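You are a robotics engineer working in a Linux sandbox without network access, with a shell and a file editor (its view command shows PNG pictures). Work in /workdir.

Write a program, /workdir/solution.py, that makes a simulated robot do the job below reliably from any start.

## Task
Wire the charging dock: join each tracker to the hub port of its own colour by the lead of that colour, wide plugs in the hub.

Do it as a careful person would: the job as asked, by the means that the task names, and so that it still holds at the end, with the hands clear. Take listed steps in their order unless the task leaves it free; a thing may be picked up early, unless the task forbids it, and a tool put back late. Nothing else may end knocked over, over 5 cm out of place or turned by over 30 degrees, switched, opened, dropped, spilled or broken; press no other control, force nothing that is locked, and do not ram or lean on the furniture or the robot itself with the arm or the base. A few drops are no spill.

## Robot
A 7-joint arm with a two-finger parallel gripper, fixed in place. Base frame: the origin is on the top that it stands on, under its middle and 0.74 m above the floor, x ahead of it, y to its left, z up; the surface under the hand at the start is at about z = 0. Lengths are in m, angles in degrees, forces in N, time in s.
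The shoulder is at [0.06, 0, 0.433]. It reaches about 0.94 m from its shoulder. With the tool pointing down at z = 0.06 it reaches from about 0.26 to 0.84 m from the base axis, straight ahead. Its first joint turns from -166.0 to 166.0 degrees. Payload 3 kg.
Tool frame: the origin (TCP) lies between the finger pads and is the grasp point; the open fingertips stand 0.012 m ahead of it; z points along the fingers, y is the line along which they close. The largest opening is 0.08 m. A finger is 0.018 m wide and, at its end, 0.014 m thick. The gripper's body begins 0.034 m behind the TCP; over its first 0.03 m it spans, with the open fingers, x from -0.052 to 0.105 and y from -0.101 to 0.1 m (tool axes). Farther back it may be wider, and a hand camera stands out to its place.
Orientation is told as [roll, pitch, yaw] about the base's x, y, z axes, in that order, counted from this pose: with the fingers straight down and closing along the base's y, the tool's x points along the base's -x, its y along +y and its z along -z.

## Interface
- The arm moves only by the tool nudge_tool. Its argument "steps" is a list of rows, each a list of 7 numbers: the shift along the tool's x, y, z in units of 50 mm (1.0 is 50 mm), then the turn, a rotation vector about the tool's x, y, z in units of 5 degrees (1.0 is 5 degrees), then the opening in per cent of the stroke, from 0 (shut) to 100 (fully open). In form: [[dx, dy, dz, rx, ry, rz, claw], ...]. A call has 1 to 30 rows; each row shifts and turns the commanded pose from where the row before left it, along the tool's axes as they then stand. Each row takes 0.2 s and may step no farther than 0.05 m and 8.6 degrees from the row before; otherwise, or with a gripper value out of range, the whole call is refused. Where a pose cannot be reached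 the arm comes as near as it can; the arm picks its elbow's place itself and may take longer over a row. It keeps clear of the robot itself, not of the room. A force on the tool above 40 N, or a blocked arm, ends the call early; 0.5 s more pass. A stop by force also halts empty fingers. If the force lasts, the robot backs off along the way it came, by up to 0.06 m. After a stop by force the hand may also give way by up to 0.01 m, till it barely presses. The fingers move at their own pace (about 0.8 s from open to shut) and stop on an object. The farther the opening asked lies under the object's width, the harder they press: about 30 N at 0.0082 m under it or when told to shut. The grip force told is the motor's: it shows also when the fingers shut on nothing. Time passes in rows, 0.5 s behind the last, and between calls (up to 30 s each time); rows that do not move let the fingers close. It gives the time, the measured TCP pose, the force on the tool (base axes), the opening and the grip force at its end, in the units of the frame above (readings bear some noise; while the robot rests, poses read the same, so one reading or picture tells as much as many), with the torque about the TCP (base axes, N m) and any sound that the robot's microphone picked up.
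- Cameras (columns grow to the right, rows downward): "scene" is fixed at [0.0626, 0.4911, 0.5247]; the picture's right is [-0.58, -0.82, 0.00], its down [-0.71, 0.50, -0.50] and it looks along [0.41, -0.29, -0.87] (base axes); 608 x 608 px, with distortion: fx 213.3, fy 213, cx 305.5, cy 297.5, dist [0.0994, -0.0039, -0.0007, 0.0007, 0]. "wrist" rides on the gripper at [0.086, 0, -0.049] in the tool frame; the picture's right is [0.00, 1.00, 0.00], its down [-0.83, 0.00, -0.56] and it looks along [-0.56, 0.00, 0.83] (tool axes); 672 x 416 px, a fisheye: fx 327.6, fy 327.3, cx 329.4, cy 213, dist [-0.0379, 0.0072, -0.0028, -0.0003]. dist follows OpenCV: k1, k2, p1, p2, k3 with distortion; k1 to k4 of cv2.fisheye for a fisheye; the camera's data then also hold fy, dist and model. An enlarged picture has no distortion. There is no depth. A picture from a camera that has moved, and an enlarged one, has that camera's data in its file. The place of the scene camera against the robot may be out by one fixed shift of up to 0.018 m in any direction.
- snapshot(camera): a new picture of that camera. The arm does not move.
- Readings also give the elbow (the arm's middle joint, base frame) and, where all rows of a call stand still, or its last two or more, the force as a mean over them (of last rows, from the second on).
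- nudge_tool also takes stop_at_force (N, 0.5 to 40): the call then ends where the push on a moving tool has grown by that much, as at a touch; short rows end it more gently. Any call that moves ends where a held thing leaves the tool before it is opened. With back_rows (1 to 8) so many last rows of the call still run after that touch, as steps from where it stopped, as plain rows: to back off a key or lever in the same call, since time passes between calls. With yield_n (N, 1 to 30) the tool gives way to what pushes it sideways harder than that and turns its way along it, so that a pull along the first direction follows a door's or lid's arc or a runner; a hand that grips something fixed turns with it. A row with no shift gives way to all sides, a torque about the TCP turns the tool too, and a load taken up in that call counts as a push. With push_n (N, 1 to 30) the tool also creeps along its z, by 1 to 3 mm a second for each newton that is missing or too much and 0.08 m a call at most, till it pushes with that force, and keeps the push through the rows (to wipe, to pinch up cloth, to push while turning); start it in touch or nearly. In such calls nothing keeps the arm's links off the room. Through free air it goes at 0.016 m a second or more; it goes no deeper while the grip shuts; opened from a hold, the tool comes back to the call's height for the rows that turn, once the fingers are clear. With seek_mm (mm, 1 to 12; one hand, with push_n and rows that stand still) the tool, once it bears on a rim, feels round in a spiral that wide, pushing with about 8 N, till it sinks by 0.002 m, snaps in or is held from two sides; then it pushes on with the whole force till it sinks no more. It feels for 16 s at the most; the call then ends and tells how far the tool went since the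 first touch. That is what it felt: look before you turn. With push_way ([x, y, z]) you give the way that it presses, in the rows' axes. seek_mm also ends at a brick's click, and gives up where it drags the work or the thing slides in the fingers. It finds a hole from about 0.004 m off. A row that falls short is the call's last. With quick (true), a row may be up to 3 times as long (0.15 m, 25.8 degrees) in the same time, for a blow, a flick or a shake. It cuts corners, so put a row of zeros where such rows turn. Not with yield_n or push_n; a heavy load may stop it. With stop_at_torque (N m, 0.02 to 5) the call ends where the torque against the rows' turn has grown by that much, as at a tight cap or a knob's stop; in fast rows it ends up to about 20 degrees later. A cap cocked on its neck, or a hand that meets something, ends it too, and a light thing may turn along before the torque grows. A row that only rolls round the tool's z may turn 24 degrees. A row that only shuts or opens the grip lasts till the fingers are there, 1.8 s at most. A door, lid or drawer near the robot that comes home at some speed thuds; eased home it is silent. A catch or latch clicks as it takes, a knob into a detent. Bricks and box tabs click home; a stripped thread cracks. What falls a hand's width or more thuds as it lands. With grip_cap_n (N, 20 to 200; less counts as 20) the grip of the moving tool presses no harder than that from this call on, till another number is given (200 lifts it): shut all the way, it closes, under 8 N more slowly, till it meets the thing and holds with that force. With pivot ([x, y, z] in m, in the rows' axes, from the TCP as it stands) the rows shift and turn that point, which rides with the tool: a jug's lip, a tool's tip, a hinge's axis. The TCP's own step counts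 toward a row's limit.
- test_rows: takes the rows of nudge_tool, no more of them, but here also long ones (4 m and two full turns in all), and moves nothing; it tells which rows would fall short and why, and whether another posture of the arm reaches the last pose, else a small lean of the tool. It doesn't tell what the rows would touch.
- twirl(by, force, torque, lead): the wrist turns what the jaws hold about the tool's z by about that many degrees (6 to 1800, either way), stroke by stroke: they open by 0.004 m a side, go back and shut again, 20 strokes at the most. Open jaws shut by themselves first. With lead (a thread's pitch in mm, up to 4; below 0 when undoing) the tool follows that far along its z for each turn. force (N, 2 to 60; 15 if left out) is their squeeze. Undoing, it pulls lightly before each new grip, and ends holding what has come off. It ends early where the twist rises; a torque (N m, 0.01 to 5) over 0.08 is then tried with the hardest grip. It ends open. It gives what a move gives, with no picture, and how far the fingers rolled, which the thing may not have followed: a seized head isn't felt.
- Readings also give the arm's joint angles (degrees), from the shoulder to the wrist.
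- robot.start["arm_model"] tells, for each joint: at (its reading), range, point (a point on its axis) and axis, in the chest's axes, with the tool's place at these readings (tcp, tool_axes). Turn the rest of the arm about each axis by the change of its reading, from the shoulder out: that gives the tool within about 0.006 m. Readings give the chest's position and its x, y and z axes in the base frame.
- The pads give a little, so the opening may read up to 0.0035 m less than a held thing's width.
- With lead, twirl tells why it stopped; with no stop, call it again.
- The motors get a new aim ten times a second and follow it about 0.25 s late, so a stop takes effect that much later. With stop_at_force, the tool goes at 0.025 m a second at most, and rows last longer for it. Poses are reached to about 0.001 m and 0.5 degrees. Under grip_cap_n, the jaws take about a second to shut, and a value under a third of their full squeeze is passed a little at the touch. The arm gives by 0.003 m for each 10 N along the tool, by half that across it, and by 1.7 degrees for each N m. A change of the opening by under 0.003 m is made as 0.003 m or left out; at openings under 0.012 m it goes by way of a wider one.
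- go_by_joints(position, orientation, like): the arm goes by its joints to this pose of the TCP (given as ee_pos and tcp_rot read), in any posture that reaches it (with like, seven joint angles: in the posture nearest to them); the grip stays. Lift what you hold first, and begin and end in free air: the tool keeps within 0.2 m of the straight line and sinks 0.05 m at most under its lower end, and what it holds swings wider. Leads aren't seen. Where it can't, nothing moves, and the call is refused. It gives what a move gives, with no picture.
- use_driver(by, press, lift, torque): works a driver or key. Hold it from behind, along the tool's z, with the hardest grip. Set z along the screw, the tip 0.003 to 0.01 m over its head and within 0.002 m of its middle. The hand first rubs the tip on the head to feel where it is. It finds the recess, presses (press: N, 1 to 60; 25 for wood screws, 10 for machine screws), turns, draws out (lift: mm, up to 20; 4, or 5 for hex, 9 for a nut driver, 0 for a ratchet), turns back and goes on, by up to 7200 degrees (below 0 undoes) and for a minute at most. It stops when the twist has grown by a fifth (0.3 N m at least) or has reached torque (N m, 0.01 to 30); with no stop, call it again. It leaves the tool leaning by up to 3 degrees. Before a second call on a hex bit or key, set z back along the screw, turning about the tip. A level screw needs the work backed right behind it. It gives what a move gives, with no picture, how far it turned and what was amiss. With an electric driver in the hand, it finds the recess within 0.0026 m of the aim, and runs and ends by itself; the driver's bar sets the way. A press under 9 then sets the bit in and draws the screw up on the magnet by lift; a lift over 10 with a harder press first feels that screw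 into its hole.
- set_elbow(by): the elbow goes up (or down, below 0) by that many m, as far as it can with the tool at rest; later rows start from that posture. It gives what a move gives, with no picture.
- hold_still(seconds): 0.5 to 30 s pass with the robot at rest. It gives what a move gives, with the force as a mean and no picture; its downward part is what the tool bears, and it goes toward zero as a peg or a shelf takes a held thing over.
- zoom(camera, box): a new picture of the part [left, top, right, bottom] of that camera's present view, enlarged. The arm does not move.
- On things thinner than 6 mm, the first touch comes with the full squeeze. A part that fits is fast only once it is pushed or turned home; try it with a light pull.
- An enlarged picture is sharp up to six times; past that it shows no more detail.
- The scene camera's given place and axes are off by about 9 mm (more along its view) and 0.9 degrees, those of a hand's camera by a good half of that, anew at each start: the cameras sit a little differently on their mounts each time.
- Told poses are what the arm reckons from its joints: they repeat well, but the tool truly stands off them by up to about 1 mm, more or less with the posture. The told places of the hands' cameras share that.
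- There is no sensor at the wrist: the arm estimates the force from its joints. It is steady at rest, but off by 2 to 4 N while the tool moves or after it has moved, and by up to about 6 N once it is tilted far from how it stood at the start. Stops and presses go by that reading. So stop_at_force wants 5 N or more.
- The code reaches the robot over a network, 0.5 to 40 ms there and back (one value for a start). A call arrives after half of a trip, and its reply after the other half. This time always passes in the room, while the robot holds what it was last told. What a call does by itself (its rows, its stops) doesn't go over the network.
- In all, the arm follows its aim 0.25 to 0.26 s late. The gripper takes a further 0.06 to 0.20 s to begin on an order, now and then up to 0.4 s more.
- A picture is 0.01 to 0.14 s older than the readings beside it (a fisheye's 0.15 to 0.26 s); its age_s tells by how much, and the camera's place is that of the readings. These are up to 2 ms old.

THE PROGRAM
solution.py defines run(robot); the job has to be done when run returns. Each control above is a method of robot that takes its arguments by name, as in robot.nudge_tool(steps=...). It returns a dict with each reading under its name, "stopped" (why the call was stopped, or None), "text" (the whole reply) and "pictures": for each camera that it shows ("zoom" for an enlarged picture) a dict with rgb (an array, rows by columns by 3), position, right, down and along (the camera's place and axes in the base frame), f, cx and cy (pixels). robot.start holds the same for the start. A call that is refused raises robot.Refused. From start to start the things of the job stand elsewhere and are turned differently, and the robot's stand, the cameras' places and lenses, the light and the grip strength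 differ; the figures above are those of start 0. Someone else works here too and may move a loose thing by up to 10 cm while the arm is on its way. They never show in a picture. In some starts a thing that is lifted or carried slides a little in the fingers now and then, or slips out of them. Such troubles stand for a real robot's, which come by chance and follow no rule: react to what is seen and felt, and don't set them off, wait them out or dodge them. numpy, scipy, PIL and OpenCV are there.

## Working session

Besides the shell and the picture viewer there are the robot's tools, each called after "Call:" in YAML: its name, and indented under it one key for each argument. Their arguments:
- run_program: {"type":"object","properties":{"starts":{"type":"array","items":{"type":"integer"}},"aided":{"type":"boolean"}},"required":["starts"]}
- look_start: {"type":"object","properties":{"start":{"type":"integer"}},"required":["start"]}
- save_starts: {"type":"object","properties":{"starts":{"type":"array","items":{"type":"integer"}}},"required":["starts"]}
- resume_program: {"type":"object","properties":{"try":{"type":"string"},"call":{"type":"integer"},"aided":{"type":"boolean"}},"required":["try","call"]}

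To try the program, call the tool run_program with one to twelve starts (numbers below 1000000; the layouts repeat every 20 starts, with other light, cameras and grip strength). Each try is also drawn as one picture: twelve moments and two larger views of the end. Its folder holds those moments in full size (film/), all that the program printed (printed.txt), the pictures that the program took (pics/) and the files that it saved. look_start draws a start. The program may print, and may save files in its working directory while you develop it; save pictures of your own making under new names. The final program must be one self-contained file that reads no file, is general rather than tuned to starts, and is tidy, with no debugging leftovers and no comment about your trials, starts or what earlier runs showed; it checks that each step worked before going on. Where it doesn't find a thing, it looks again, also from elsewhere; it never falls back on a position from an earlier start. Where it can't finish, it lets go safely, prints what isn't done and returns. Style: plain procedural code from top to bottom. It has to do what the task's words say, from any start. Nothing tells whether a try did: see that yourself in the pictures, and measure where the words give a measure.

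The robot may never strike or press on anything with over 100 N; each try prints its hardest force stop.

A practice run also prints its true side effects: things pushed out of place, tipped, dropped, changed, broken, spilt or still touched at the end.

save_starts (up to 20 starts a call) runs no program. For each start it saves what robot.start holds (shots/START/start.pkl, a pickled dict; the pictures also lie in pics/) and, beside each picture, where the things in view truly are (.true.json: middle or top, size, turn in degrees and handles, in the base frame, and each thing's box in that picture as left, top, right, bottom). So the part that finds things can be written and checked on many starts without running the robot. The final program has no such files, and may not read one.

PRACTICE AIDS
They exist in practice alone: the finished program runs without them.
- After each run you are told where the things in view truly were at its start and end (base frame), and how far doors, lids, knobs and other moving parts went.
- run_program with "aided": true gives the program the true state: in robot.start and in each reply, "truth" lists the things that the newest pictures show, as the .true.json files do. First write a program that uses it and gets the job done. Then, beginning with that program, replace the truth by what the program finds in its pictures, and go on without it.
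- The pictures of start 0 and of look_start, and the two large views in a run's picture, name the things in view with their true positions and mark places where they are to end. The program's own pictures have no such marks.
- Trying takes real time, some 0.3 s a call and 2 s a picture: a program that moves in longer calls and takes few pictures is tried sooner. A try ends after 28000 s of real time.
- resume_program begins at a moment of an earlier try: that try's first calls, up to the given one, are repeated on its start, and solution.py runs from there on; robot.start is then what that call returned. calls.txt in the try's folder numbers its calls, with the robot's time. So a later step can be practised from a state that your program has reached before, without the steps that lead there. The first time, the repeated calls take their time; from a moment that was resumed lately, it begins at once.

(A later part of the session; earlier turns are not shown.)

```bash
cd /workdir; cat src/g_run.py
```

```text
# ---------------------------------------------------------------- handling plugs

def let_go(arm):
    """Open just enough, draw back from the plug's shoulder, and lift the fingers straight up."""
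    move(arm, leg(opening=max(arm["width"] + 0.004, 0.012)))
    back = arm["aim"] - 0.002 * unit(arm["aim_axes"][:, 0] * (1, 1, 0))
    fly(arm, leg(back), leg(back + 0.014 * UP, step=0.007), leg(above(back), step=0.025))


def come_down(arm, tip, axes, opening=None):
    """Lower the fingertips to a place, feeling the way over the last part. Gives the height by which they fell short."""
    place = tcp_of(tip, axes)
    hover = above(place, CARRY_Z if beyond_the_dock(tip, axes) else max(0.057, place[2] + 0.025))
    if not fly(arm, *rise(arm), leg(above(place), axes, opening, step=0.035), leg(hover, step=0.02)):
        return np.inf
    move(arm, leg(place, step=0.005), stop_at_force=7)
    miss = arm["pos"] - place
    return miss[2] if np.linalg.norm(miss[:2]) < 0.003 else np.inf


def holds_as_meant(arm, bench, plug, hold):
    """Whether the fingers' width is that of the part that they were to close on, with nothing caught beside it."""
    widths = [BODY[kind][0] for kind in missing(bench, plug["colour"])]
    spans = {"body": [(width - 0.0018, width + 0.0004) for width in widths], "collar": [(0.0035, 0.0062)],
             "any": [(0.0004, width + 0.0004) for width in widths], "cord": [(0.0004, 0.003)]}
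    return any(least < arm["width"] < most for least, most in spans[hold])


def take(arm, bench, plug, grip):
    """Close the fingers on a plug and draw it clear. False, with the hand up again, where they hold nothing or too much."""
    left = come_down(arm, grip["tip"] + grip["run-in"], grip["axes"], grip["opening"])
    if left < (0.0045 if bench["tries"][port_of(plug)] < 4 else 0.014):
        if grip["run-in"].any():
            move(arm, leg(tcp_of(grip["tip"], grip["axes"]) + UP * max(left, 0), grip["axes"], step=0.005), stop_at_force=12)
        move(arm, leg(opening=0))
        grip["tip"] = arm["pos"] + FINGERTIP * arm["axes"][:, 2]
        if holds_as_meant(arm, bench, plug, grip["hold"]):
            if not grip["way out"] or fly(arm, *[leg(arm["aim"] + shift, step=0.01) for shift in grip["way out"]]):
                return True
        print("take failed", round(left * 1000, 1), arm["width"])  #dbg
        move(arm, leg(opening=grip["opening"]))
    else: print("take failed", round(left * 1000, 1))  #dbg
    fly(arm, leg(arm["aim"] + 0.014 * UP, step=0.007), leg(above(arm["aim"]), step=0.02))
    return False


def free_spots(arm, bench, plug, grip):
    """Poses (x, y, yaw) for laying a plug down, the best first: clear of other leads, and where its own cord lets it lie.

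    On the side of its mate to which the cord curls, a plug comes to lie flat; far out on the other side it rolls over."""
    colour, side = plug["colour"], bench["curl"] * (1 if plug["kind"] == "wide" else -1)
    crowd = cv2.blur(np.max([layer * (0.4 if name == colour else 1) for name, layer in bench["map"].items()], 0), (46, 56))
    ends = seats(bench, colour) + [other["pose"][0] for other in bench["plugs"] if other["colour"] == colour]
    end = ends[0] if ends else arm["pos"][0] - 0.06 * side
    twisted = plug["on edge"] or grip["hold"] in ("body", "collar")
    used = max(grip["cord"], 0.03)
    chance = np.random.default_rng(bench["tries"][port_of(plug)])
    spots = []
    for x, y in itertools.product(np.arange(-0.26, 0.24, 0.015), (0.06, 0.08, 0.10, 0.12, 0.145, 0.17)):
        gap = side * (x - end)
        if -0.13 < gap < 0.22:
            price = 30 * sample(crowd, (np.array([[x, y + 0.005]]) - MAP_CORNER) / MAP_CELL)[0] + 0.6 * chance.random() \
                + 6 * np.hypot(x - arm["pos"][0], y - arm["pos"][1]) + 3 * abs(x - bench["ports"][port_of(plug)]) \
                + sum(covering(bench, name, (x, y)) for name in COLOURS if len(seats(bench, name)) == 2) \
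                + sum(3 * np.exp(-(np.linalg.norm(other["pose"][:2] - (x, y)) / 0.035) ** 2) for other in bench["plugs"]) \
                + 3 * np.exp(-(gap / 0.04) ** 2) + np.interp(gap, (-0.13, 0.05), (1 + 7 * twisted, 0))
            splay = np.arctan2(x - end - 0.06 * side, 0.13)
            for turn in np.arange(-3, 4) * 0.3:
                behind = np.array([x, y, 0]) + (COLLAR_END - used) * heading(WAY_YAW + turn)
                if behind[1] < 0.24 and slack(bench, colour, behind, used) > 0:
                    spots.append((price + abs(turn - splay) + 0.5 * abs(turn), x, y, WAY_YAW + turn))
    return [spot[1:] for spot in sorted(spots)]


def put_down(arm, bench, plug, grip):
    """Lay the held plug on a free part of the bench. One that dangles by its cord is turned only once it is there."""
    height = max(grip["tip"][2] - plug["pose"][2] + LYING_Z, 0)
    askew = plug["pose"][3] - grip["yaw"]
    if grip["hold"] == "cord":
        reach = spin(-grip["yaw"] * UP) @ (plug["pose"][:3] - grip["tip"])
    else:
        askew = np.pi * round(askew / np.pi)
        reach = -grip["place"] * heading(askew)
    tip, axes = above(arm["aim"] + FINGERTIP * arm["aim_axes"][:, 2], height), arm["aim_axes"]
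    refused = set()
    for x, y, yaw in free_spots(arm, bench, plug, grip):
        to = above(np.array([x, y, 0]) - spin((yaw - askew) * UP) @ reach, height)
        to_axes = tool_axes(heading(yaw - askew), grip["tilt"], grip["roll"] * (grip["hold"] != "body"))
        if yaw in refused or not hand_clear(arm, bench, to, to_axes, 0.022):
            continue
        if in_reach(arm, (above(arm["aim"]), arm["aim_axes"]), (above(to), to_axes), (tcp_of(to, to_axes), to_axes)):
            tip, axes = to, to_axes
            plug = dict(plug, pose=np.array([x, y, LYING_Z, yaw, 0]))
            break
        refused.add(yaw)
    print("put down", (plug["pose"][:2] * 1000).round(), round((np.degrees(plug["pose"][3]) + 270) % 360 - 180))  #dbg
    if grip["hold"] == "cord":
        fly(arm, *rise(arm), leg(above(tip), step=0.02))
    come_down(arm, tip, axes)
    let_go(arm)
    bench["plugs"].append(plug)


def carry(arm, bench, to, axes):
    """Lift the held plug and bring the hand to a pose. Past seated leads it goes nose first, so that they slide off its cord."""
    start = above(arm["aim"])
    slanted = spin(UP * np.sign(to[0] - start[0])) @ axes
    by_way_of = [(start + 0.25 * (to - start), slanted), (to, slanted)]
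    if len(bench["seated"]) < 2 or abs(to[0] - start[0]) < SLANT_FROM \
            or not in_reach(arm, (start, arm["aim_axes"]), *by_way_of, (to, axes)):
        by_way_of = []
    return fly(arm, leg(start, step=0.02), *[leg(*pose, step=0.03) for pose in by_way_of], leg(to, axes, step=0.03), leg())


def see_in_hand(arm, bench, plug, expected, disturbed):
    """The kind and pose of the held plug, which should be near the expected pose. None where no picture shows it.

    It is taken to lie level, unless it has been disturbed or the picture plainly tells otherwise."""
    view = look(arm, 200, (330, 290))
    white = plug["colour"] == "white"
    evidence = lead_evidence(view, 0.085)["light" if white else plug["colour"]]
    plainly = 0 if disturbed else 0.15 if white else 0.07
    fits = []
    for kind in missing(bench, plug["colour"]):
        if arm["width"] < 0.009 or abs(arm["width"] - BODY[kind][0]) < 0.002:
            outline = plug_outline(*BODY[kind], 0.0004 * (arm["width"] > 0.009))
            gaps = (0.002, 0.001, 0.0005, 0.0003)
            score, level = fit_plug(view, evidence, outline, expected, [0.0015, 0.005, 0, 0.05, 0], gaps, 0.002, white)
            free_score, free = fit_plug(view, evidence, outline, level, [0.001, 0.004, 0.004, 0.04, 0.15], gaps, 0.004, white)
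            print("in hand", kind, round(score, 2), ((level - expected) * 1000).round(1), round(free_score, 2), ((free - expected) * 1000).round(1))  #dbg
            fits.append((free_score, kind, free) if free_score > score + plainly else (score, kind, level))
    score, kind, pose = max(fits, key=lambda fit: fit[0], default=(0, None, None))
    return (kind, pose) if score > 0.6 else None


def line_up(arm, bench, port, pose):
    """The tool's place and axes with the held plug home in the port, and the plug's middle from the TCP then.

    The nose is set a little high, as it dips under the push, or as nearly so as the hand has room for. None where it has none."""
    for pitch in (0.04, 0, *np.clip(pose[4], (-0.05, -0.1), (0.07, 0.1))):
        turn = plug_frames(np.r_[0, 0, 0, WAY_YAW, pitch]).T @ plug_frames(pose)
        offset, axes = turn @ (pose[:3] - arm["pos"]), turn @ arm["axes"]
        home = np.array([bench["ports"][port], SEATED_Y, PORT_Z - pitch * SEATED_Y]) - offset
        if hand_clear(arm, bench, home + FINGERTIP * axes[:, 2], axes, arm["width"]):
            return home, axes, offset
    return None


def collar_grip(arm, bench, pose):
    """The grip on the collar of a plug that sits in its port at this pose, with the fingers as upright as there is room for."""
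    way = heading(pose[3])
    tip = above(pose[:3] + COLLAR_HOLD * way, PORT_Z - 0.008)
    tilt = next((tilt for tilt in (5, 11, 17) if hand_clear(arm, bench, tip + 0.008 * WAY, tool_axes(WAY, tilt - 3), 0.005)), 23)
    return {"hold": "collar", "place": COLLAR_HOLD, "tilt": tilt, "roll": 0, "yaw": pose[3], "axes": tool_axes(way, tilt),
            "opening": 0.015, "tip": tip, "run-in": -0.002 * way, "cord": 0.0, "way out": []}


def press(arm):
    """Press on the shoulder of the plug whose collar the fingers hold, and ease off again. Tells whether it snapped home.

    The hand is led a little down and nose up, against the way in which the arm gives."""
    onward = leg(arm["aim"] + 0.017 * WAY - 0.002 * UP, spin(0.05 * NOSE_UP) @ arm["aim_axes"], step=0.003)
    still_pushing = move(arm, onward, stop_at_force=34)
    snapped = "snap" in arm["heard"]
    print("press", snapped, still_pushing, arm["width"], arm["reply"]["force"])  #dbg
    if still_pushing:
        move(arm, leg(arm["pos"], arm["axes"]))
    return snapped


def push_home(arm, bench, plug, hold, home):
    """From just before the port, feel the plug in; home is where the TCP would then be. Where it doesn't snap, press on its shoulder.

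    Tells whether the plug went in, and whether it was heard to snap."""
    move(arm, leg(rows=3), push_n=25, seek_mm=3.5, push_way=(arm["aim_axes"].T @ WAY).tolist())
    arm["aim"], arm["aim_axes"] = arm["pos"], arm["axes"]
    short, farthest = arm["pos"][1] - home[1], TIP[plug["kind"]] - SEATED_Y - 0.002
    print("seek", arm["heard"], round(short * 1000, 1), arm["reply"].get("the tool went since the first touch"))  #dbg
    if "snap" in arm["heard"]:
        return True, True
    if not -0.005 < short < farthest:
        return False, False
    if hold == "body":
        grip = collar_grip(arm, bench, home_pose(bench, port_of(plug)) + (0, farthest, 0, 0, 0))
        move(arm, leg(opening=arm["width"] + 0.004))
        move(arm, leg(tcp_of(grip["tip"], grip["axes"]), grip["axes"], step=0.007), leg(rows=2), leg(opening=0))
    return True, holds_as_meant(arm, bench, plug, "collar") and press(arm)


def plug_in(arm, bench, plug, grip):
    """Carry the held plug to its port, push it home, let go and look. False, still holding it, where it didn't go in."""
    axes = carry_axes(grip)
    home = tcp_of(seated_tip(bench, plug, grip), axes)
    if not carry(arm, bench, above(home - 0.04 * WAY), axes):
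        return False
    offset = home_pose(bench, port_of(plug))[:3] - home
    for attempt in range(2):
        seen = holds_as_meant(arm, bench, plug, grip["hold"]) and see_in_hand(arm, bench, plug, np.r_[arm["pos"] + offset, WAY_YAW, 0], attempt)
        if not seen:
            return False
        plug["kind"], pose = seen
        lined_up = line_up(arm, bench, port_of(plug), pose)
        if not lined_up:
            return False
        home, axes, offset = lined_up
        before = home - WAY * (TIP[plug["kind"]] - SEATED_Y + 0.0025)
        if fly(arm, leg(before - 0.006 * WAY + 0.02 * UP, axes, step=0.02), leg(before - 0.004 * WAY, step=0.008), leg(before)):
            went_in, snapped = push_home(arm, bench, plug, grip["hold"], home)
            if went_in:
                let_go(arm)
                confirm_seat(arm, bench, port_of(plug), snapped)
                return True
        fly(arm, leg(before - 0.004 * WAY, axes, step=0.006), leg(above(home - 0.04 * WAY), step=0.02), leg())
    return False


def deliver(arm, bench, plug, grip):
    """Bring the held plug into its port if it is held for that, else to a better place on the bench."""
    bench["plugs"] = [other for other in bench["plugs"] if port_of(other) != port_of(plug)]
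    if grip["hold"] in ("body", "collar") and plug_in(arm, bench, plug, grip):
        return
    if arm["width"] > 0.0004:
        put_down(arm, bench, plug, grip)
    else:
        let_go(arm)


def handle(arm, bench, port, plug):
    """One try at a loose plug. One that doesn't show, or shows badly and was missed last time, is sought along its cord."""
    bench["tries"][port] += 1
    doubtful = plug is None or (plug["score"] < 0.6 and len(bench["missed"][port]) % 2)
    seen = guess_plug(arm, bench, port) if doubtful else inspect(arm, bench, plug)
    if seen:
        plug, view, evidence = seen
        print("=====", plug["colour"], plug["kind"], round(plug["score"], 2), (plug["pose"][:2] * 1000).round(1), round((np.degrees(plug["pose"][3]) + 270) % 360 - 180), plug["on edge"], round(plug["wideness"], 2))  #dbg
        grip = plan_grip(arm, bench, plug, view, evidence)
        if grip and take(arm, bench, plug, grip):
            bench["missed"][port] = []
            deliver(arm, bench, plug, grip)
        else:
            bench["missed"][port].append(grip and grip["hold"])


def reseat(arm, bench, port):
    """One try at a plug that stands proud of its port: press it in, or on every third try draw it out and plug it in anew."""
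    pose = look_at_seat(arm, bench, port)
    bench["reseated"][port] += 1
    if port not in bench["proud"]:
        return
    print("=====", *port, "proud")  #dbg
    bench["seated"].remove(port)
    plug = {"colour": port[0], "kind": port[1], "pose": pose, "score": 1.0, "on edge": False, "wideness": 0.0}
    grip = collar_grip(arm, bench, pose)
    snapped = False
    if take(arm, bench, plug, grip):
        straight = above(np.array([bench["ports"][port], arm["aim"][1]]), arm["aim"][2])
        move(arm, leg(straight, tool_axes(WAY, grip["tilt"]), step=0.003))
        if bench["reseated"][port] % 3 == 0:
            bench["proud"].remove(port)
            fly(arm, leg(arm["aim"] - 0.02 * WAY, step=0.005))
            deliver(arm, bench, plug, grip)
            return
        snapped = press(arm)
        let_go(arm)
    confirm_seat(arm, bench, port, snapped)


def find_ports(arm):
    """The ports' places, measured anew where the first pictures of the dock don't agree."""
    for afresh in (False, True, True):
        hub = search_hub(arm, afresh)
        ports = hub and measure_dock(arm, hub)
        if ports:
            return ports
    return None


def first_look(arm, ports):
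    """What is known of the bench after one look over it. Curl tells on which side of the narrow plugs the wide ones lie."""
    bench = {"ports": ports, "seated": set(), "proud": set(), "limits": {}, "plugs": [], "tries": dict.fromkeys(ports, 0),
             "reseated": dict.fromkeys(ports, 0), "missed": {port: [] for port in ports},
             "map": {colour: np.zeros(MAP_SHAPE, np.float32) for colour in COLOURS}}
    survey(arm, bench)
    places = {port_of(plug): plug["pose"][0] for plug in bench["plugs"]}
    gaps = [x - places.get(mate_of(port), x) for port, x in places.items() if port[1] == "wide"]
    return dict(bench, curl=1 if sum(gaps) >= 0 else -1)


def run(robot):
    arm = {"robot": robot, "mount": np.zeros(7), "opening": 0.08, "origin": np.zeros(3), "frame": np.eye(3), "popped": False}
    note(arm, robot.start)
    ports = find_ports(arm)
    if ports is None:
        print("Not done: the dock's ports were not found, so no lead is plugged in.")
        return
    print(ports)  #dbg
    arm["opening"] = 0.022
    bench = first_look(arm, ports)
    surveys, checked = 0, False
    for _ in range(MOST_STEPS):
        proud = [port for port in sorted(bench["proud"]) if bench["reseated"][port] < MOST_RESEATS]
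        lost = [port for port in lost_ports(bench) if bench["tries"][port] < MOST_TRIES]
        plug = next_plug(bench)
        if arm["popped"] or not (plug or proud or checked):
            check_seats(arm, bench)
            checked = True
        elif lost and surveys < (1 if plug else 2):
            survey(arm, bench, closely=surveys > 0)
            surveys += 1
        elif proud or plug or lost:
            seated = len(bench["seated"])
            if proud:
                reseat(arm, bench, proud[0])
            else:
                handle(arm, bench, port_of(plug) if plug else min(lost, key=bench["tries"].get), plug)
            checked = False
            if len(bench["seated"]) != seated or not bench["plugs"]:
                surveys = 0
        else:
            break
        if arm["reply"]["t"] > LIMIT: break  #dbg
    fly(arm, *rise(arm), leg(np.array([0.0, 0.15, 0.18]), tool_axes(WAY, 30)))
    look(arm)  #dbg
    left = [f"{kind} {colour}" for colour, kind in ports if (colour, kind) not in bench["seated"] - bench["proud"]]
    print("Not done: these plugs are not in their ports: " + ", ".join(left) if left else "All five leads are plugged in.")
LIMIT = 750  #dbg
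```

```bash
cd /workdir; cat src/d_plugs.py src/e_bench.py
```

```text
# ---------------------------------------------------------------- seeing plugs

def plug_frames(poses):
    """For poses (x, y, z, yaw, pitch) of a plug's body: its axes toward the tip, to the side and up, as rows."""
    cy, sy, cp, sp = np.cos(poses[..., 3]), np.sin(poses[..., 3]), np.cos(poses[..., 4]), np.sin(poses[..., 4])
    return np.stack([np.stack(row, -1) for row in ((cp * cy, cp * sy, sp), (-sy, cy, 0 * cy), (-sp * cy, -sp * sy, cp))], -2)


@functools.lru_cache(maxsize=None)
def plug_outline(width, thickness, pinch=0.0):
    """Points on the outline of a plug's body and collar, for each side that it is seen from, and their normals.

    Pinch is how much of the body's rear half the pads hide on either side."""
    half, top = width / 2, thickness / 2 - 0.0008
    points = np.zeros((3, 3, 32, 3))
    for ahead, aside in itertools.product((-1, 0, 1), repeat=2):
        marks = []
        for side in (-1, 1):
            level = -top if side == aside else top
            marks += [(a, side * (half - pinch * (a < 0.002)), level) for a in np.linspace(-0.011, 0.011, 7)]
            marks += [(a, side * (0.0034 + (a - SHOULDER) / 9), 0) for a in (-0.016, -0.018, -0.020)]
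            marks += [(SHOULDER, side * (half - b), -top if ahead < 0 else top) for b in (0.0014, 0.0018, 0.0022)]
            marks += [(-SHOULDER, side * b * half, 0.0005 if ahead > 0 else top) for b in (0.15, 0.4, 0.6)]
        points[ahead + 1, aside + 1] = marks
    normals = [normal for side in (-1, 1) for normal in [(0, side, 0)] * 10 + [(-1, 0, 0)] * 3 + [(1, 0, 0)] * 3]
    return points, np.array(normals, float)


def plug_scores(view, evidence, outline, poses, gap, either_way=False):
    """How well the picture shows a plug at each pose, up to 1, by probes that gap inside and outside its outline."""
    frames = plug_frames(poses)
    toward = np.einsum("nij,nj->ni", frames, unit(view["centre"] - poses[:, :3]))
    facing = (toward[:, :2] > 0.1).astype(int) - (toward[:, :2] < -0.1) + 1
    points, normals = outline[0][facing[:, 0], facing[:, 1]], outline[1]
    probes = np.concatenate([points - normals * gap, points + normals * gap], 1)
    inner, outer = np.split(sample(evidence, project(view, probes @ frames + poses[:, None, :3])), 2, 1)
    contrast = np.abs(inner - outer) if either_way else inner - outer
    return np.tanh(1.5 * np.maximum(contrast, -0.2)).mean(1) / np.tanh(1.5)


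def softened(view, evidence, point, blur):
    """The part of the evidence round a point, blurred by that length, with the view that belongs to it."""
    scale = view["focal"] / ((point - view["centre"]) @ view["axes"][:, 2])
    shrink = max(1.0, blur * scale / 2)
    half = int(0.04 * scale / shrink)
    corner = project(view, point) - half * shrink
    part = cv2.warpAffine(evidence, np.c_[np.eye(2) * shrink, corner], (2 * half, 2 * half),
                          flags=cv2.INTER_LINEAR | cv2.WARP_INVERSE_MAP, borderMode=cv2.BORDER_REPLICATE)
    part_view = dict(view, focal=view["focal"] / shrink, cx=(view["cx"] - corner[0]) / shrink, cy=(view["cy"] - corner[1]) / shrink)
    return part_view, cv2.GaussianBlur(part, (0, 0), max(0.3, blur * scale / shrink))


def fit_plug(view, evidence, outline, pose, spread, gaps, stiffness=0.0, either_way=False):
    """The best pose near the given one, by random search in a shrinking cloud: (score, pose)."""
    random = np.random.default_rng(0)
    first, free = pose, np.asarray(spread, float)
    spread = np.diag(free ** 2)
    for gap in gaps:
        soft = softened(view, evidence, pose[:3], 0.5 * gap)
        for _ in range(2):
            poses = random.multivariate_normal(pose, spread, 50 * np.count_nonzero(free), method="eigh")
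            scores = plug_scores(*soft, outline, poses, gap, either_way)
            best = poses[np.argsort(stiffness * (((poses - first) / (free + 1e-9)) ** 2).sum(1) - scores)[:len(poses) // 10]]
            pose, spread = best.mean(0), 0.3 * spread + np.cov(best.T)
    return float(plug_scores(view, evidence, outline, pose[None], 0.0008, either_way)[0]), pose


def lead_evidence(view, distance):
    """For each colour a picture that is 0 on the bench and about 1 on a lead of that colour at that distance."""
    scale = view["focal"] / distance
    image = cv2.GaussianBlur(balanced(view["rgb"]), (0, 0), 0.7)
    hue, strength, value = cv2.split(cv2.cvtColor(image, cv2.COLOR_RGB2HSV))
    strength = np.maximum(strength * np.clip(value / 40, 0, 1) - 0.08, 0)
    near = np.ones((int(0.0015 * scale) | 1,) * 2, np.uint8)
    coloured = strength / np.maximum(cv2.dilate(strength, near), 0.25)
    evidence = {name: coloured * (np.abs((hue - own + 180) % 360 - 180) < 25) for name, own in HUES.items()}
    light = np.log(image.min(2) + 8)
    size = max(8, int(len(light) / scale / 0.002))
    small, taken = (cv2.resize(a, (size, size), interpolation=cv2.INTER_AREA) for a in (light, coloured))
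    bench = np.maximum(cv2.morphologyEx(small + 9 * (taken > 0.1).astype(np.float32), cv2.MORPH_OPEN, np.ones((13, 13), np.uint8)),
                       cv2.medianBlur((small * 40).astype(np.uint8), 21) / np.float32(40))
    above = np.maximum(light - cv2.resize(bench, light.shape[::-1]) - 0.03, 0) * (strength < 0.1)
    evidence["white"] = above / np.maximum(cv2.dilate(above, near), 0.13)
    evidence["light"] = light / 0.2
    return evidence


def white_cords(light, coloured, scale):
    """A picture that is about 1 on thin bright lines with darker, colourless bench on both sides."""
    shrink = min(1.0, 1 / (0.0006 * scale))
    small, taken = (cv2.resize(a, None, fx=shrink, fy=shrink, interpolation=cv2.INTER_AREA) for a in (light, coloured))
    taken = 5 * np.minimum(taken * 4, 1)
    y, x = np.mgrid[-14:15, -14:15] / (scale * shrink)
    ridge = np.zeros_like(small)
    for angle in np.arange(10) * np.pi / 10:
        along, across = x * np.cos(angle) + y * np.sin(angle), y * np.cos(angle) - x * np.sin(angle)
        strips = [np.exp(-(along / 0.003) ** 2 - ((across - offset) / 0.0006) ** 2) for offset in (0, -0.0034, 0.0034)]
        middle, left, right = (cv2.filter2D(small + sign * taken, -1, strip / strip.sum()) for strip, sign in zip(strips, (-1, 1, 1)))
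        ridge = np.maximum(ridge, middle - np.maximum(left, right))
    return np.minimum(cv2.resize(ridge, light.shape[::-1]) / 0.675, 1)


def hide(view, image, corners):
    """Blank the part of a picture that a convex body with these corners covers."""
    pixels = np.clip(project(view, np.asarray(corners)), -8000, 8000).astype(np.int32)
    cv2.fillConvexPoly(image, cv2.convexHull(pixels), 0)


def box_corners(xs, ys, zs):
    return np.array(list(itertools.product(xs, ys, zs)), float)


def bench_evidence(view):
    """The evidence of a picture from above. Its layer clear is 0 where the dock or the hand hides the bench.

    Under cords it has a layer for each colour that leaves out the bench's pale patches, and with them the white plugs."""
    evidence = lead_evidence(view, view["centre"][2])
    clear = np.ones_like(evidence["light"])
    hide(view, clear, box_corners((-0.30, 0.30), (-0.2, 0.0005), (0, HUB_TOP)))
    hide(view, clear, box_corners((-0.05, 0.011), (-0.11, 0.11), (-0.03, 0.013)) @ view["tool_axes"].T + view["tool"])
    cords = {name: evidence[name] * clear for name in HUES}
    cords["white"] = clear * white_cords(evidence["light"], np.max([evidence[name] for name in HUES], 0), view["focal"] / view["centre"][2])
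    return dict(evidence, clear=clear, cords=cords)


def find_plugs(view, evidence, colour, seats):
    """The loose plugs that the evidence of one colour shows; seats are the places of this colour's seated plugs."""
    loose = evidence[colour] * evidence["clear"]
    for x in seats:
        hide(view, loose, box_corners((x - 0.009, x + 0.009), (0, 0.032), (0.030, 0.038)))
    scale = view["focal"] / view["centre"][2]
    solid = (cv2.GaussianBlur(loose, (0, 0), 0.0006 * scale) > 0.5).astype(np.uint8)
    depth = cv2.distanceTransform(solid, cv2.DIST_L2, 3) / scale
    turns, shifts = (g.ravel() for g in np.meshgrid(np.radians(np.arange(0, 360, 10)), np.arange(-3, 4) * 0.003))
    thinner = 0.0004 + 1.2 / scale if colour == "white" else -0.0004
    found = []
    for _ in range(10 if colour == "white" else 4):
        row, column = np.unravel_index(depth.argmax(), depth.shape)
        if depth[row, column] < 0.0034:
            break
        cv2.circle(depth, (int(column), int(row)), int(0.016 * scale), 0, -1)
        point = on_level(view, [column, row], 0.007)
        poses = np.c_[point[:2] + shifts[:, None] * np.c_[np.cos(turns), np.sin(turns)], 0 * turns + LYING_Z, turns, 0 * turns]
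        soft = softened(view, loose, point, 0.001)
        fits = {}
        for shape, (width, thickness) in BODY.items():
            outline = plug_outline(round(width - thinner, 4), thickness)
            scores = plug_scores(*soft, outline, poses, 0.002)
            fits[shape] = (0.0, None)
            if scores.max() > 0.4:
                fits[shape] = fit_plug(view, loose, outline, poses[scores.argmax()], [0.0015, 0.0015, 0, 0.08, 0], (0.0012, 0.0006))
        shape = max(fits, key=lambda name: fits[name][0])
        if fits[shape][0] > 0.4:
            found.append({"colour": colour, "score": fits[shape][0], "pose": fits[shape][1], "on edge": shape == "on edge",
                          "wideness": fits["wide"][0] - fits["narrow"][0]})
    return found


def hanging(places):
    """The places, each at the height at which a cord from a seated plug would pass it."""
    return np.concatenate([places[..., :2], np.interp(places[..., 1:2], (0.045, 0.09, 0.16), (PORT_Z, 0.025, 0.005))], -1)


def lying(places):
    return np.concatenate([places[..., :2], np.full_like(places[..., :1], 0.004)], -1)


def cord_layer(view, evidence, colour, without):
    """The evidence of one colour's cord, blanked along these places."""
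    layer = evidence["cords"][colour].copy()
    for place in without:
        hide(view, layer, place + box_corners((-0.0035, 0.0035), (-0.0035, 0.0035), (0,)))
    return layer


def follow_cord(view, evidence, colour, pose, level, length, without=()):
    """Trace the cord of a plug at this pose, up to a long gap: its places, its directions, and where it is seen."""
    soft = cv2.GaussianBlur(cord_layer(view, evidence, colour, without), (0, 0), 0.001 * view["focal"] / view["centre"][2])
    rear = pose[:3] + COLLAR_END * heading(pose[3])
    start = on_level(view, project(view, rear), level(rear)[2])
    bends = np.linspace(-0.24, 0.24, 7)
    paths, scores = np.array([[[start[0], start[1], pose[3] + np.pi, 1.0]]]), np.zeros(1)
    for _ in range(int(length / CORD_STEP)):
        angles = (paths[:, -1, 2:3] + bends).ravel()
        places = np.repeat(paths[:, -1, :2], len(bends), 0) + CORD_STEP * np.c_[np.cos(angles), np.sin(angles)]
        pixels = project(view, level(places))
        in_view = in_picture(view, pixels) & (sample(evidence["clear"], pixels) > 0.5)
        seen = sample(soft, pixels) * in_view
        totals = (scores[:, None] - 3 * bends ** 2).ravel() + np.where(in_view, np.minimum(seen, 0.8), 0.4 * (places[:, 1] > 0.01))
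        order = np.argsort(-totals)
        unlike = np.unique(np.round(np.c_[places / 0.0015, angles / 0.08])[order], axis=0, return_index=True)[1]
        kept = order[np.sort(unlike)[:400]]
        paths, scores = np.concatenate([paths[kept // len(bends)], np.c_[places, angles, seen][kept, None]], 1), totals[kept]
    shown = np.flatnonzero(paths[0, :, 3] > 0.45)
    path = paths[0, :shown[np.argmax(np.diff(shown, append=np.inf) > 10)] + 1]
    return level(path[:, :2]), path[:, 2], path[:, 3] > 0.45


# ---------------------------------------------------------------- keeping track of the bench

def missing(bench, colour):
    return [kind for kind in TIP if (colour, kind) not in bench["seated"]]


def seats(bench, colour):
    return [bench["ports"][colour, kind] for kind in TIP if (colour, kind) in bench["seated"]]


def port_of(plug):
    return plug["colour"], plug["kind"]


def mate_of(port):
    return port[0], "wide" if port[1] == "narrow" else "narrow"


def lost_ports(bench):
    return [port for port in bench["ports"] if port not in bench["seated"] and port not in map(port_of, bench["plugs"])]


@functools.lru_cache(maxsize=None)
def map_points():
    columns, rows = np.meshgrid(np.arange(MAP_SHAPE[1]), np.arange(MAP_SHAPE[0]))
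    return np.stack([MAP_CORNER[0] + columns * MAP_CELL, MAP_CORNER[1] + rows * MAP_CELL, 0 * rows + 0.003], -1)


def plainly_seen(view, evidence, point, margin):
    """Whether a place on the bench lies in the picture with that much room round it, and not behind the hand."""
    pixels = project(view, point + margin * box_corners((-1, 1), (0, 1), (0,)))
    ahead = project(view, point + margin * WAY)
    return in_picture(view, np.vstack([pixels, ahead])).all() and sample(evidence["clear"], pixels).min() > 0.5


def update_plugs(bench, view, evidence, colour):
    """Merge what a picture shows of a colour's loose plugs with what was known of them."""
    kinds = missing(bench, colour)
    fresh = [plug for plug in find_plugs(view, evidence, colour, seats(bench, colour))
             if plainly_seen(view, evidence, plug["pose"][:3], 0.012) and abs(plug["pose"][0]) < 0.40 and plug["pose"][1] < 0.29]
    older = [plug for plug in bench["plugs"] if plug["colour"] == colour and not plainly_seen(view, evidence, plug["pose"][:3], 0.02)]
    for plug in older:
        plug["score"] = min(plug["score"], 0.7)
    kept = []
    for plug in sorted(fresh + older, key=lambda p: -p["score"]):
        if len(kept) < len(kinds) and all(np.linalg.norm(plug["pose"][:2] - other["pose"][:2]) > 0.011 for other in kept):
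            kept.append(plug)
    kept.sort(key=lambda p: -p["wideness"])
    if len(kept) == 1 and kept[0]["wideness"] < 0:
        kinds = kinds[-1:]
    for plug, kind in zip(kept, kinds):
        plug["kind"] = kind
    bench["plugs"] = [plug for plug in bench["plugs"] if plug["colour"] != colour] + kept


def look_down(arm, bench, x, y, height, size):
    """Take a picture from straight above a place and enter the leads and plugs in it: (view, evidence)."""
    camera_to(arm, np.array([x, y, height]), WAY, np.clip(np.degrees(np.arctan2(y + 0.01, height)), 22, 32))
    view = look(arm, size, (330, 170))
    evidence = bench_evidence(view)
    pixels = project(view, map_points())
    seen = in_picture(view, pixels) & (sample(evidence["clear"], pixels) > 0.9)
    for colour in COLOURS:
        bench["map"][colour][seen] = sample(evidence["cords"][colour], pixels[seen]) > 0.55
        if missing(bench, colour):
            update_plugs(bench, view, evidence, colour)
    return view, evidence


def along_the_dock(arm, bench, count):
    """Places spread along the row of ports, the nearer end first."""
    places = np.linspace(min(bench["ports"].values()) + 0.03, max(bench["ports"].values()), count)
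    return places if arm["pos"][0] < places.mean() else places[::-1]


def survey(arm, bench, closely=False):
    """Look over the whole bench in front of the dock."""
    bench["plugs"] = []
    if not closely:
        for x in along_the_dock(arm, bench, 3):
            look_down(arm, bench, x, 0.14, 0.27, 330)
    else:
        for y in (0.06, 0.17):
            for x in along_the_dock(arm, bench, 4):
                look_down(arm, bench, 1.15 * x, y, 0.21, 320)
    print("survey", [(p["colour"][0] + p["kind"][0], round(p["score"], 2), *(p["pose"][:2] * 1000).round().astype(int).tolist(), round((np.degrees(p["pose"][3]) + 270) % 360 - 180)) for p in bench["plugs"]])  #dbg


def inspect(arm, bench, plug):
    """Look at a plug from right above: (plug, view, evidence), or None where it isn't there any more."""
    for _ in range(3):
        place = plug["pose"][:3]
        x, y, _ = place - 0.025 * heading(plug["pose"][3])
        view, evidence = look_down(arm, bench, x, np.clip(y, 0.075, 0.19), 0.21, 330)
        near = [other for other in bench["plugs"]
                if other["colour"] == plug["colour"] and plainly_seen(view, evidence, other["pose"][:3], 0.012)]
        if not near:
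            return None
        plug = min(near, key=lambda other: np.linalg.norm(other["pose"][:3] - place) + 0.03 * (other["kind"] != plug["kind"]))
        if np.linalg.norm(plug["pose"][:3] - place) < 0.025:
            break
    return plug, view, evidence


def guess_plug(arm, bench, port):
    """Follow the cord of a plug that doesn't show from its other end, and take the plug to lie where the cord is lost to view.

    Gives (plug, view, evidence), or None where the other end isn't known either."""
    ends = [plug["pose"] for plug in bench["plugs"] if port_of(plug) == mate_of(port)]
    if mate_of(port) in bench["seated"]:
        ends = [home_pose(bench, mate_of(port))]
    if not ends:
        return None
    end = ends[0]
    middle = np.mean(np.r_[map_points()[bench["map"][port[0]] > 0, 0], end[0]])
    view, evidence = look_down(arm, bench, np.clip(middle, end[0] - 0.1, end[0] + 0.1), 0.12, 0.27, 400)
    places, directions, _ = follow_cord(view, evidence, port[0], end, lying, CORD_LENGTH)
    pose = np.r_[places[-1, :2] - COLLAR_END * heading(directions[-1])[:2], LYING_Z, directions[-1], 0]
    return {"colour": port[0], "kind": port[1], "pose": pose, "score": 0.0, "on edge": False, "wideness": 0.0}, view, evidence


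def home_pose(bench, port):
    return np.array([bench["ports"][port], SEATED_Y, PORT_Z, WAY_YAW, 0])


def judge_seat(view, evidence, bench, port):
    """Enter whether a picture from above shows this plug in its port, and whether it stands proud. Gives its pose there."""
    home = home_pose(bench, port)
    score, pose = fit_plug(view, evidence[port[0]], plug_outline(*BODY[port[1]]), home, [0.0007, 0.003, 0, 0.04, 0], (0.0012, 0.0006))
    print("seat", *port, round(score, 2), ((pose - home) * 1000).round(1))  #dbg
    bench["seated"].discard(port)
    bench["proud"].discard(port)
    if score > 0.45 and abs(pose[0] - home[0]) < 0.003 and pose[1] < TIP[port[1]] + 0.001:
        bench["seated"].add(port)
        bench["plugs"] = [plug for plug in bench["plugs"] if port_of(plug) != port]
        if pose[1] > bench["limits"][port]:
            bench["proud"].add(port)
    return pose


def look_at_seat(arm, bench, port):
    return judge_seat(*look_down(arm, bench, bench["ports"][port], 0.06, 0.21, 380), bench, port)


def confirm_seat(arm, bench, port, snapped):
    """Look at a plug that was just pushed in, and note how far out it may show from now on. One that snapped is trusted more."""
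    bench["seated"].add(port)
    bench["limits"][port] = SEATED_Y + (0.003 if snapped else 0.0016 if bench["reseated"][port] else 0)
    pose = look_at_seat(arm, bench, port)
    if port not in bench["proud"]:
        bench["limits"][port] = np.clip(pose[1], SEATED_Y - 0.0008, SEATED_Y + 0.0005) + 0.0025


def check_seats(arm, bench):
    """Look at every plug that should be seated, and once more from right above at those that don't seem to be."""
    ports, places = sorted(bench["seated"]), along_the_dock(arm, bench, 3)
    for x in places:
        near = [port for port in ports if places[np.abs(places - bench["ports"][port]).argmin()] == x]
        if near:
            view, evidence = look_down(arm, bench, x, 0.035, 0.22, 380)
            for port in near:
                judge_seat(view, evidence, bench, port)
    for port in ports:
        if port not in bench["seated"] - bench["proud"]:
            look_at_seat(arm, bench, port)
    arm["popped"] = False


# ---------------------------------------------------------------- choosing the next plug

def covering(bench, colour, place):
    """How much the lead of that colour, once plugged in, would be in the way of taking a plug at this place."""
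    a, b = bench["ports"][colour, "wide"], bench["ports"][colour, "narrow"]
    share = np.linspace(0, 1, 60)
    bow = np.c_[a + (b - a) * np.interp(share, (0, 0.14, 0.4, 0.6, 0.86, 1), (0, 0.02, 0.35, 0.65, 0.98, 1)),
                np.interp(share, (0, 0.4, 0.5, 0.6, 1), (0, 0.14, 0.155, 0.14, 0))]
    x, y = place[:2]
    beneath = np.exp(-(min(abs(x - a), abs(x - b)) / 0.035) ** 2) * np.interp(y, (0.05, 0.09), (1.5, 0))
    return np.exp(-(np.linalg.norm(bow - (x, y), axis=1).min() / 0.02) ** 2) + beneath


def lead_price(bench, plug, done):
    """The trouble of a lead that is begun with this plug when the leads in done are plugged in.

    Its other end stays where it lies unless it is dragged, and turns as the springy cord spreads or crosses."""
    colour, kind = plug["colour"], plug["kind"]
    price = sum(covering(bench, name, plug["pose"]) for name in done)
    hemmed_in = any(abs(bench["ports"][name, "wide"] - bench["ports"][colour, "wide"]) < 1.5 * HUB_PITCH for name in done)
    for mate in bench["plugs"]:
        if mate["colour"] == colour and mate is not plug:
            port = bench["ports"][colour, kind]
            side = np.sign(mate["pose"][0] - plug["pose"][0])
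            gap, span = side * (mate["pose"][0] - port), side * (bench["ports"][colour, mate["kind"]] - port)
            place = port + side * np.clip(gap, -0.15, 0.22), max(0.03, mate["pose"][1] - 0.015)
            askew = min(6 * abs(np.clip(gap, -0.15, 0.22) - 0.06) + 0.3 * (gap < 0), 1.5)
            price += sum(covering(bench, name, place) for name in done)
            price += 2 * np.exp(-(gap / 0.045) ** 2) + (gap < 0) * (1.5 * (span > 0) - 6 * gap) + np.interp(gap, (-0.16, -0.11), (5, 0))
            price += 1.0 * (hemmed_in and mate["kind"] == "wide" and place[1] < 0.105 * np.sin(askew))
    return price + 0.3 * hemmed_in


def next_plug(bench):
    """Lead by lead, in the order in which the finished ones are least in the way of the others."""
    left = [plug for plug in bench["plugs"] if bench["tries"][port_of(plug)] < MOST_TRIES]
    colours = frozenset(plug["colour"] for plug in left)

    @functools.lru_cache(maxsize=None)
    def outlook(to_do):
        return min((begun_with(plug, to_do) for plug in left if plug["colour"] in to_do), default=0.0)

    def begun_with(plug, to_do):
        return lead_price(bench, plug, set(COLOURS) - to_do) + outlook(to_do - {plug["colour"]})

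    def price(plug):
        near = np.linalg.norm(map_points()[::2, ::2] - plug["pose"][:3], axis=-1) < 0.018
        clutter = sum(layer[::2, ::2][near].sum() for name, layer in bench["map"].items() if name != plug["colour"]) / 40
        return begun_with(plug, colours) + clutter + 5 * (plug["score"] < 0.5) \
            + 4 * (bench["tries"][port_of(plug)] // 4) - 3 * len(seats(bench, plug["colour"]))

    return min(left, key=price, default=None)
```

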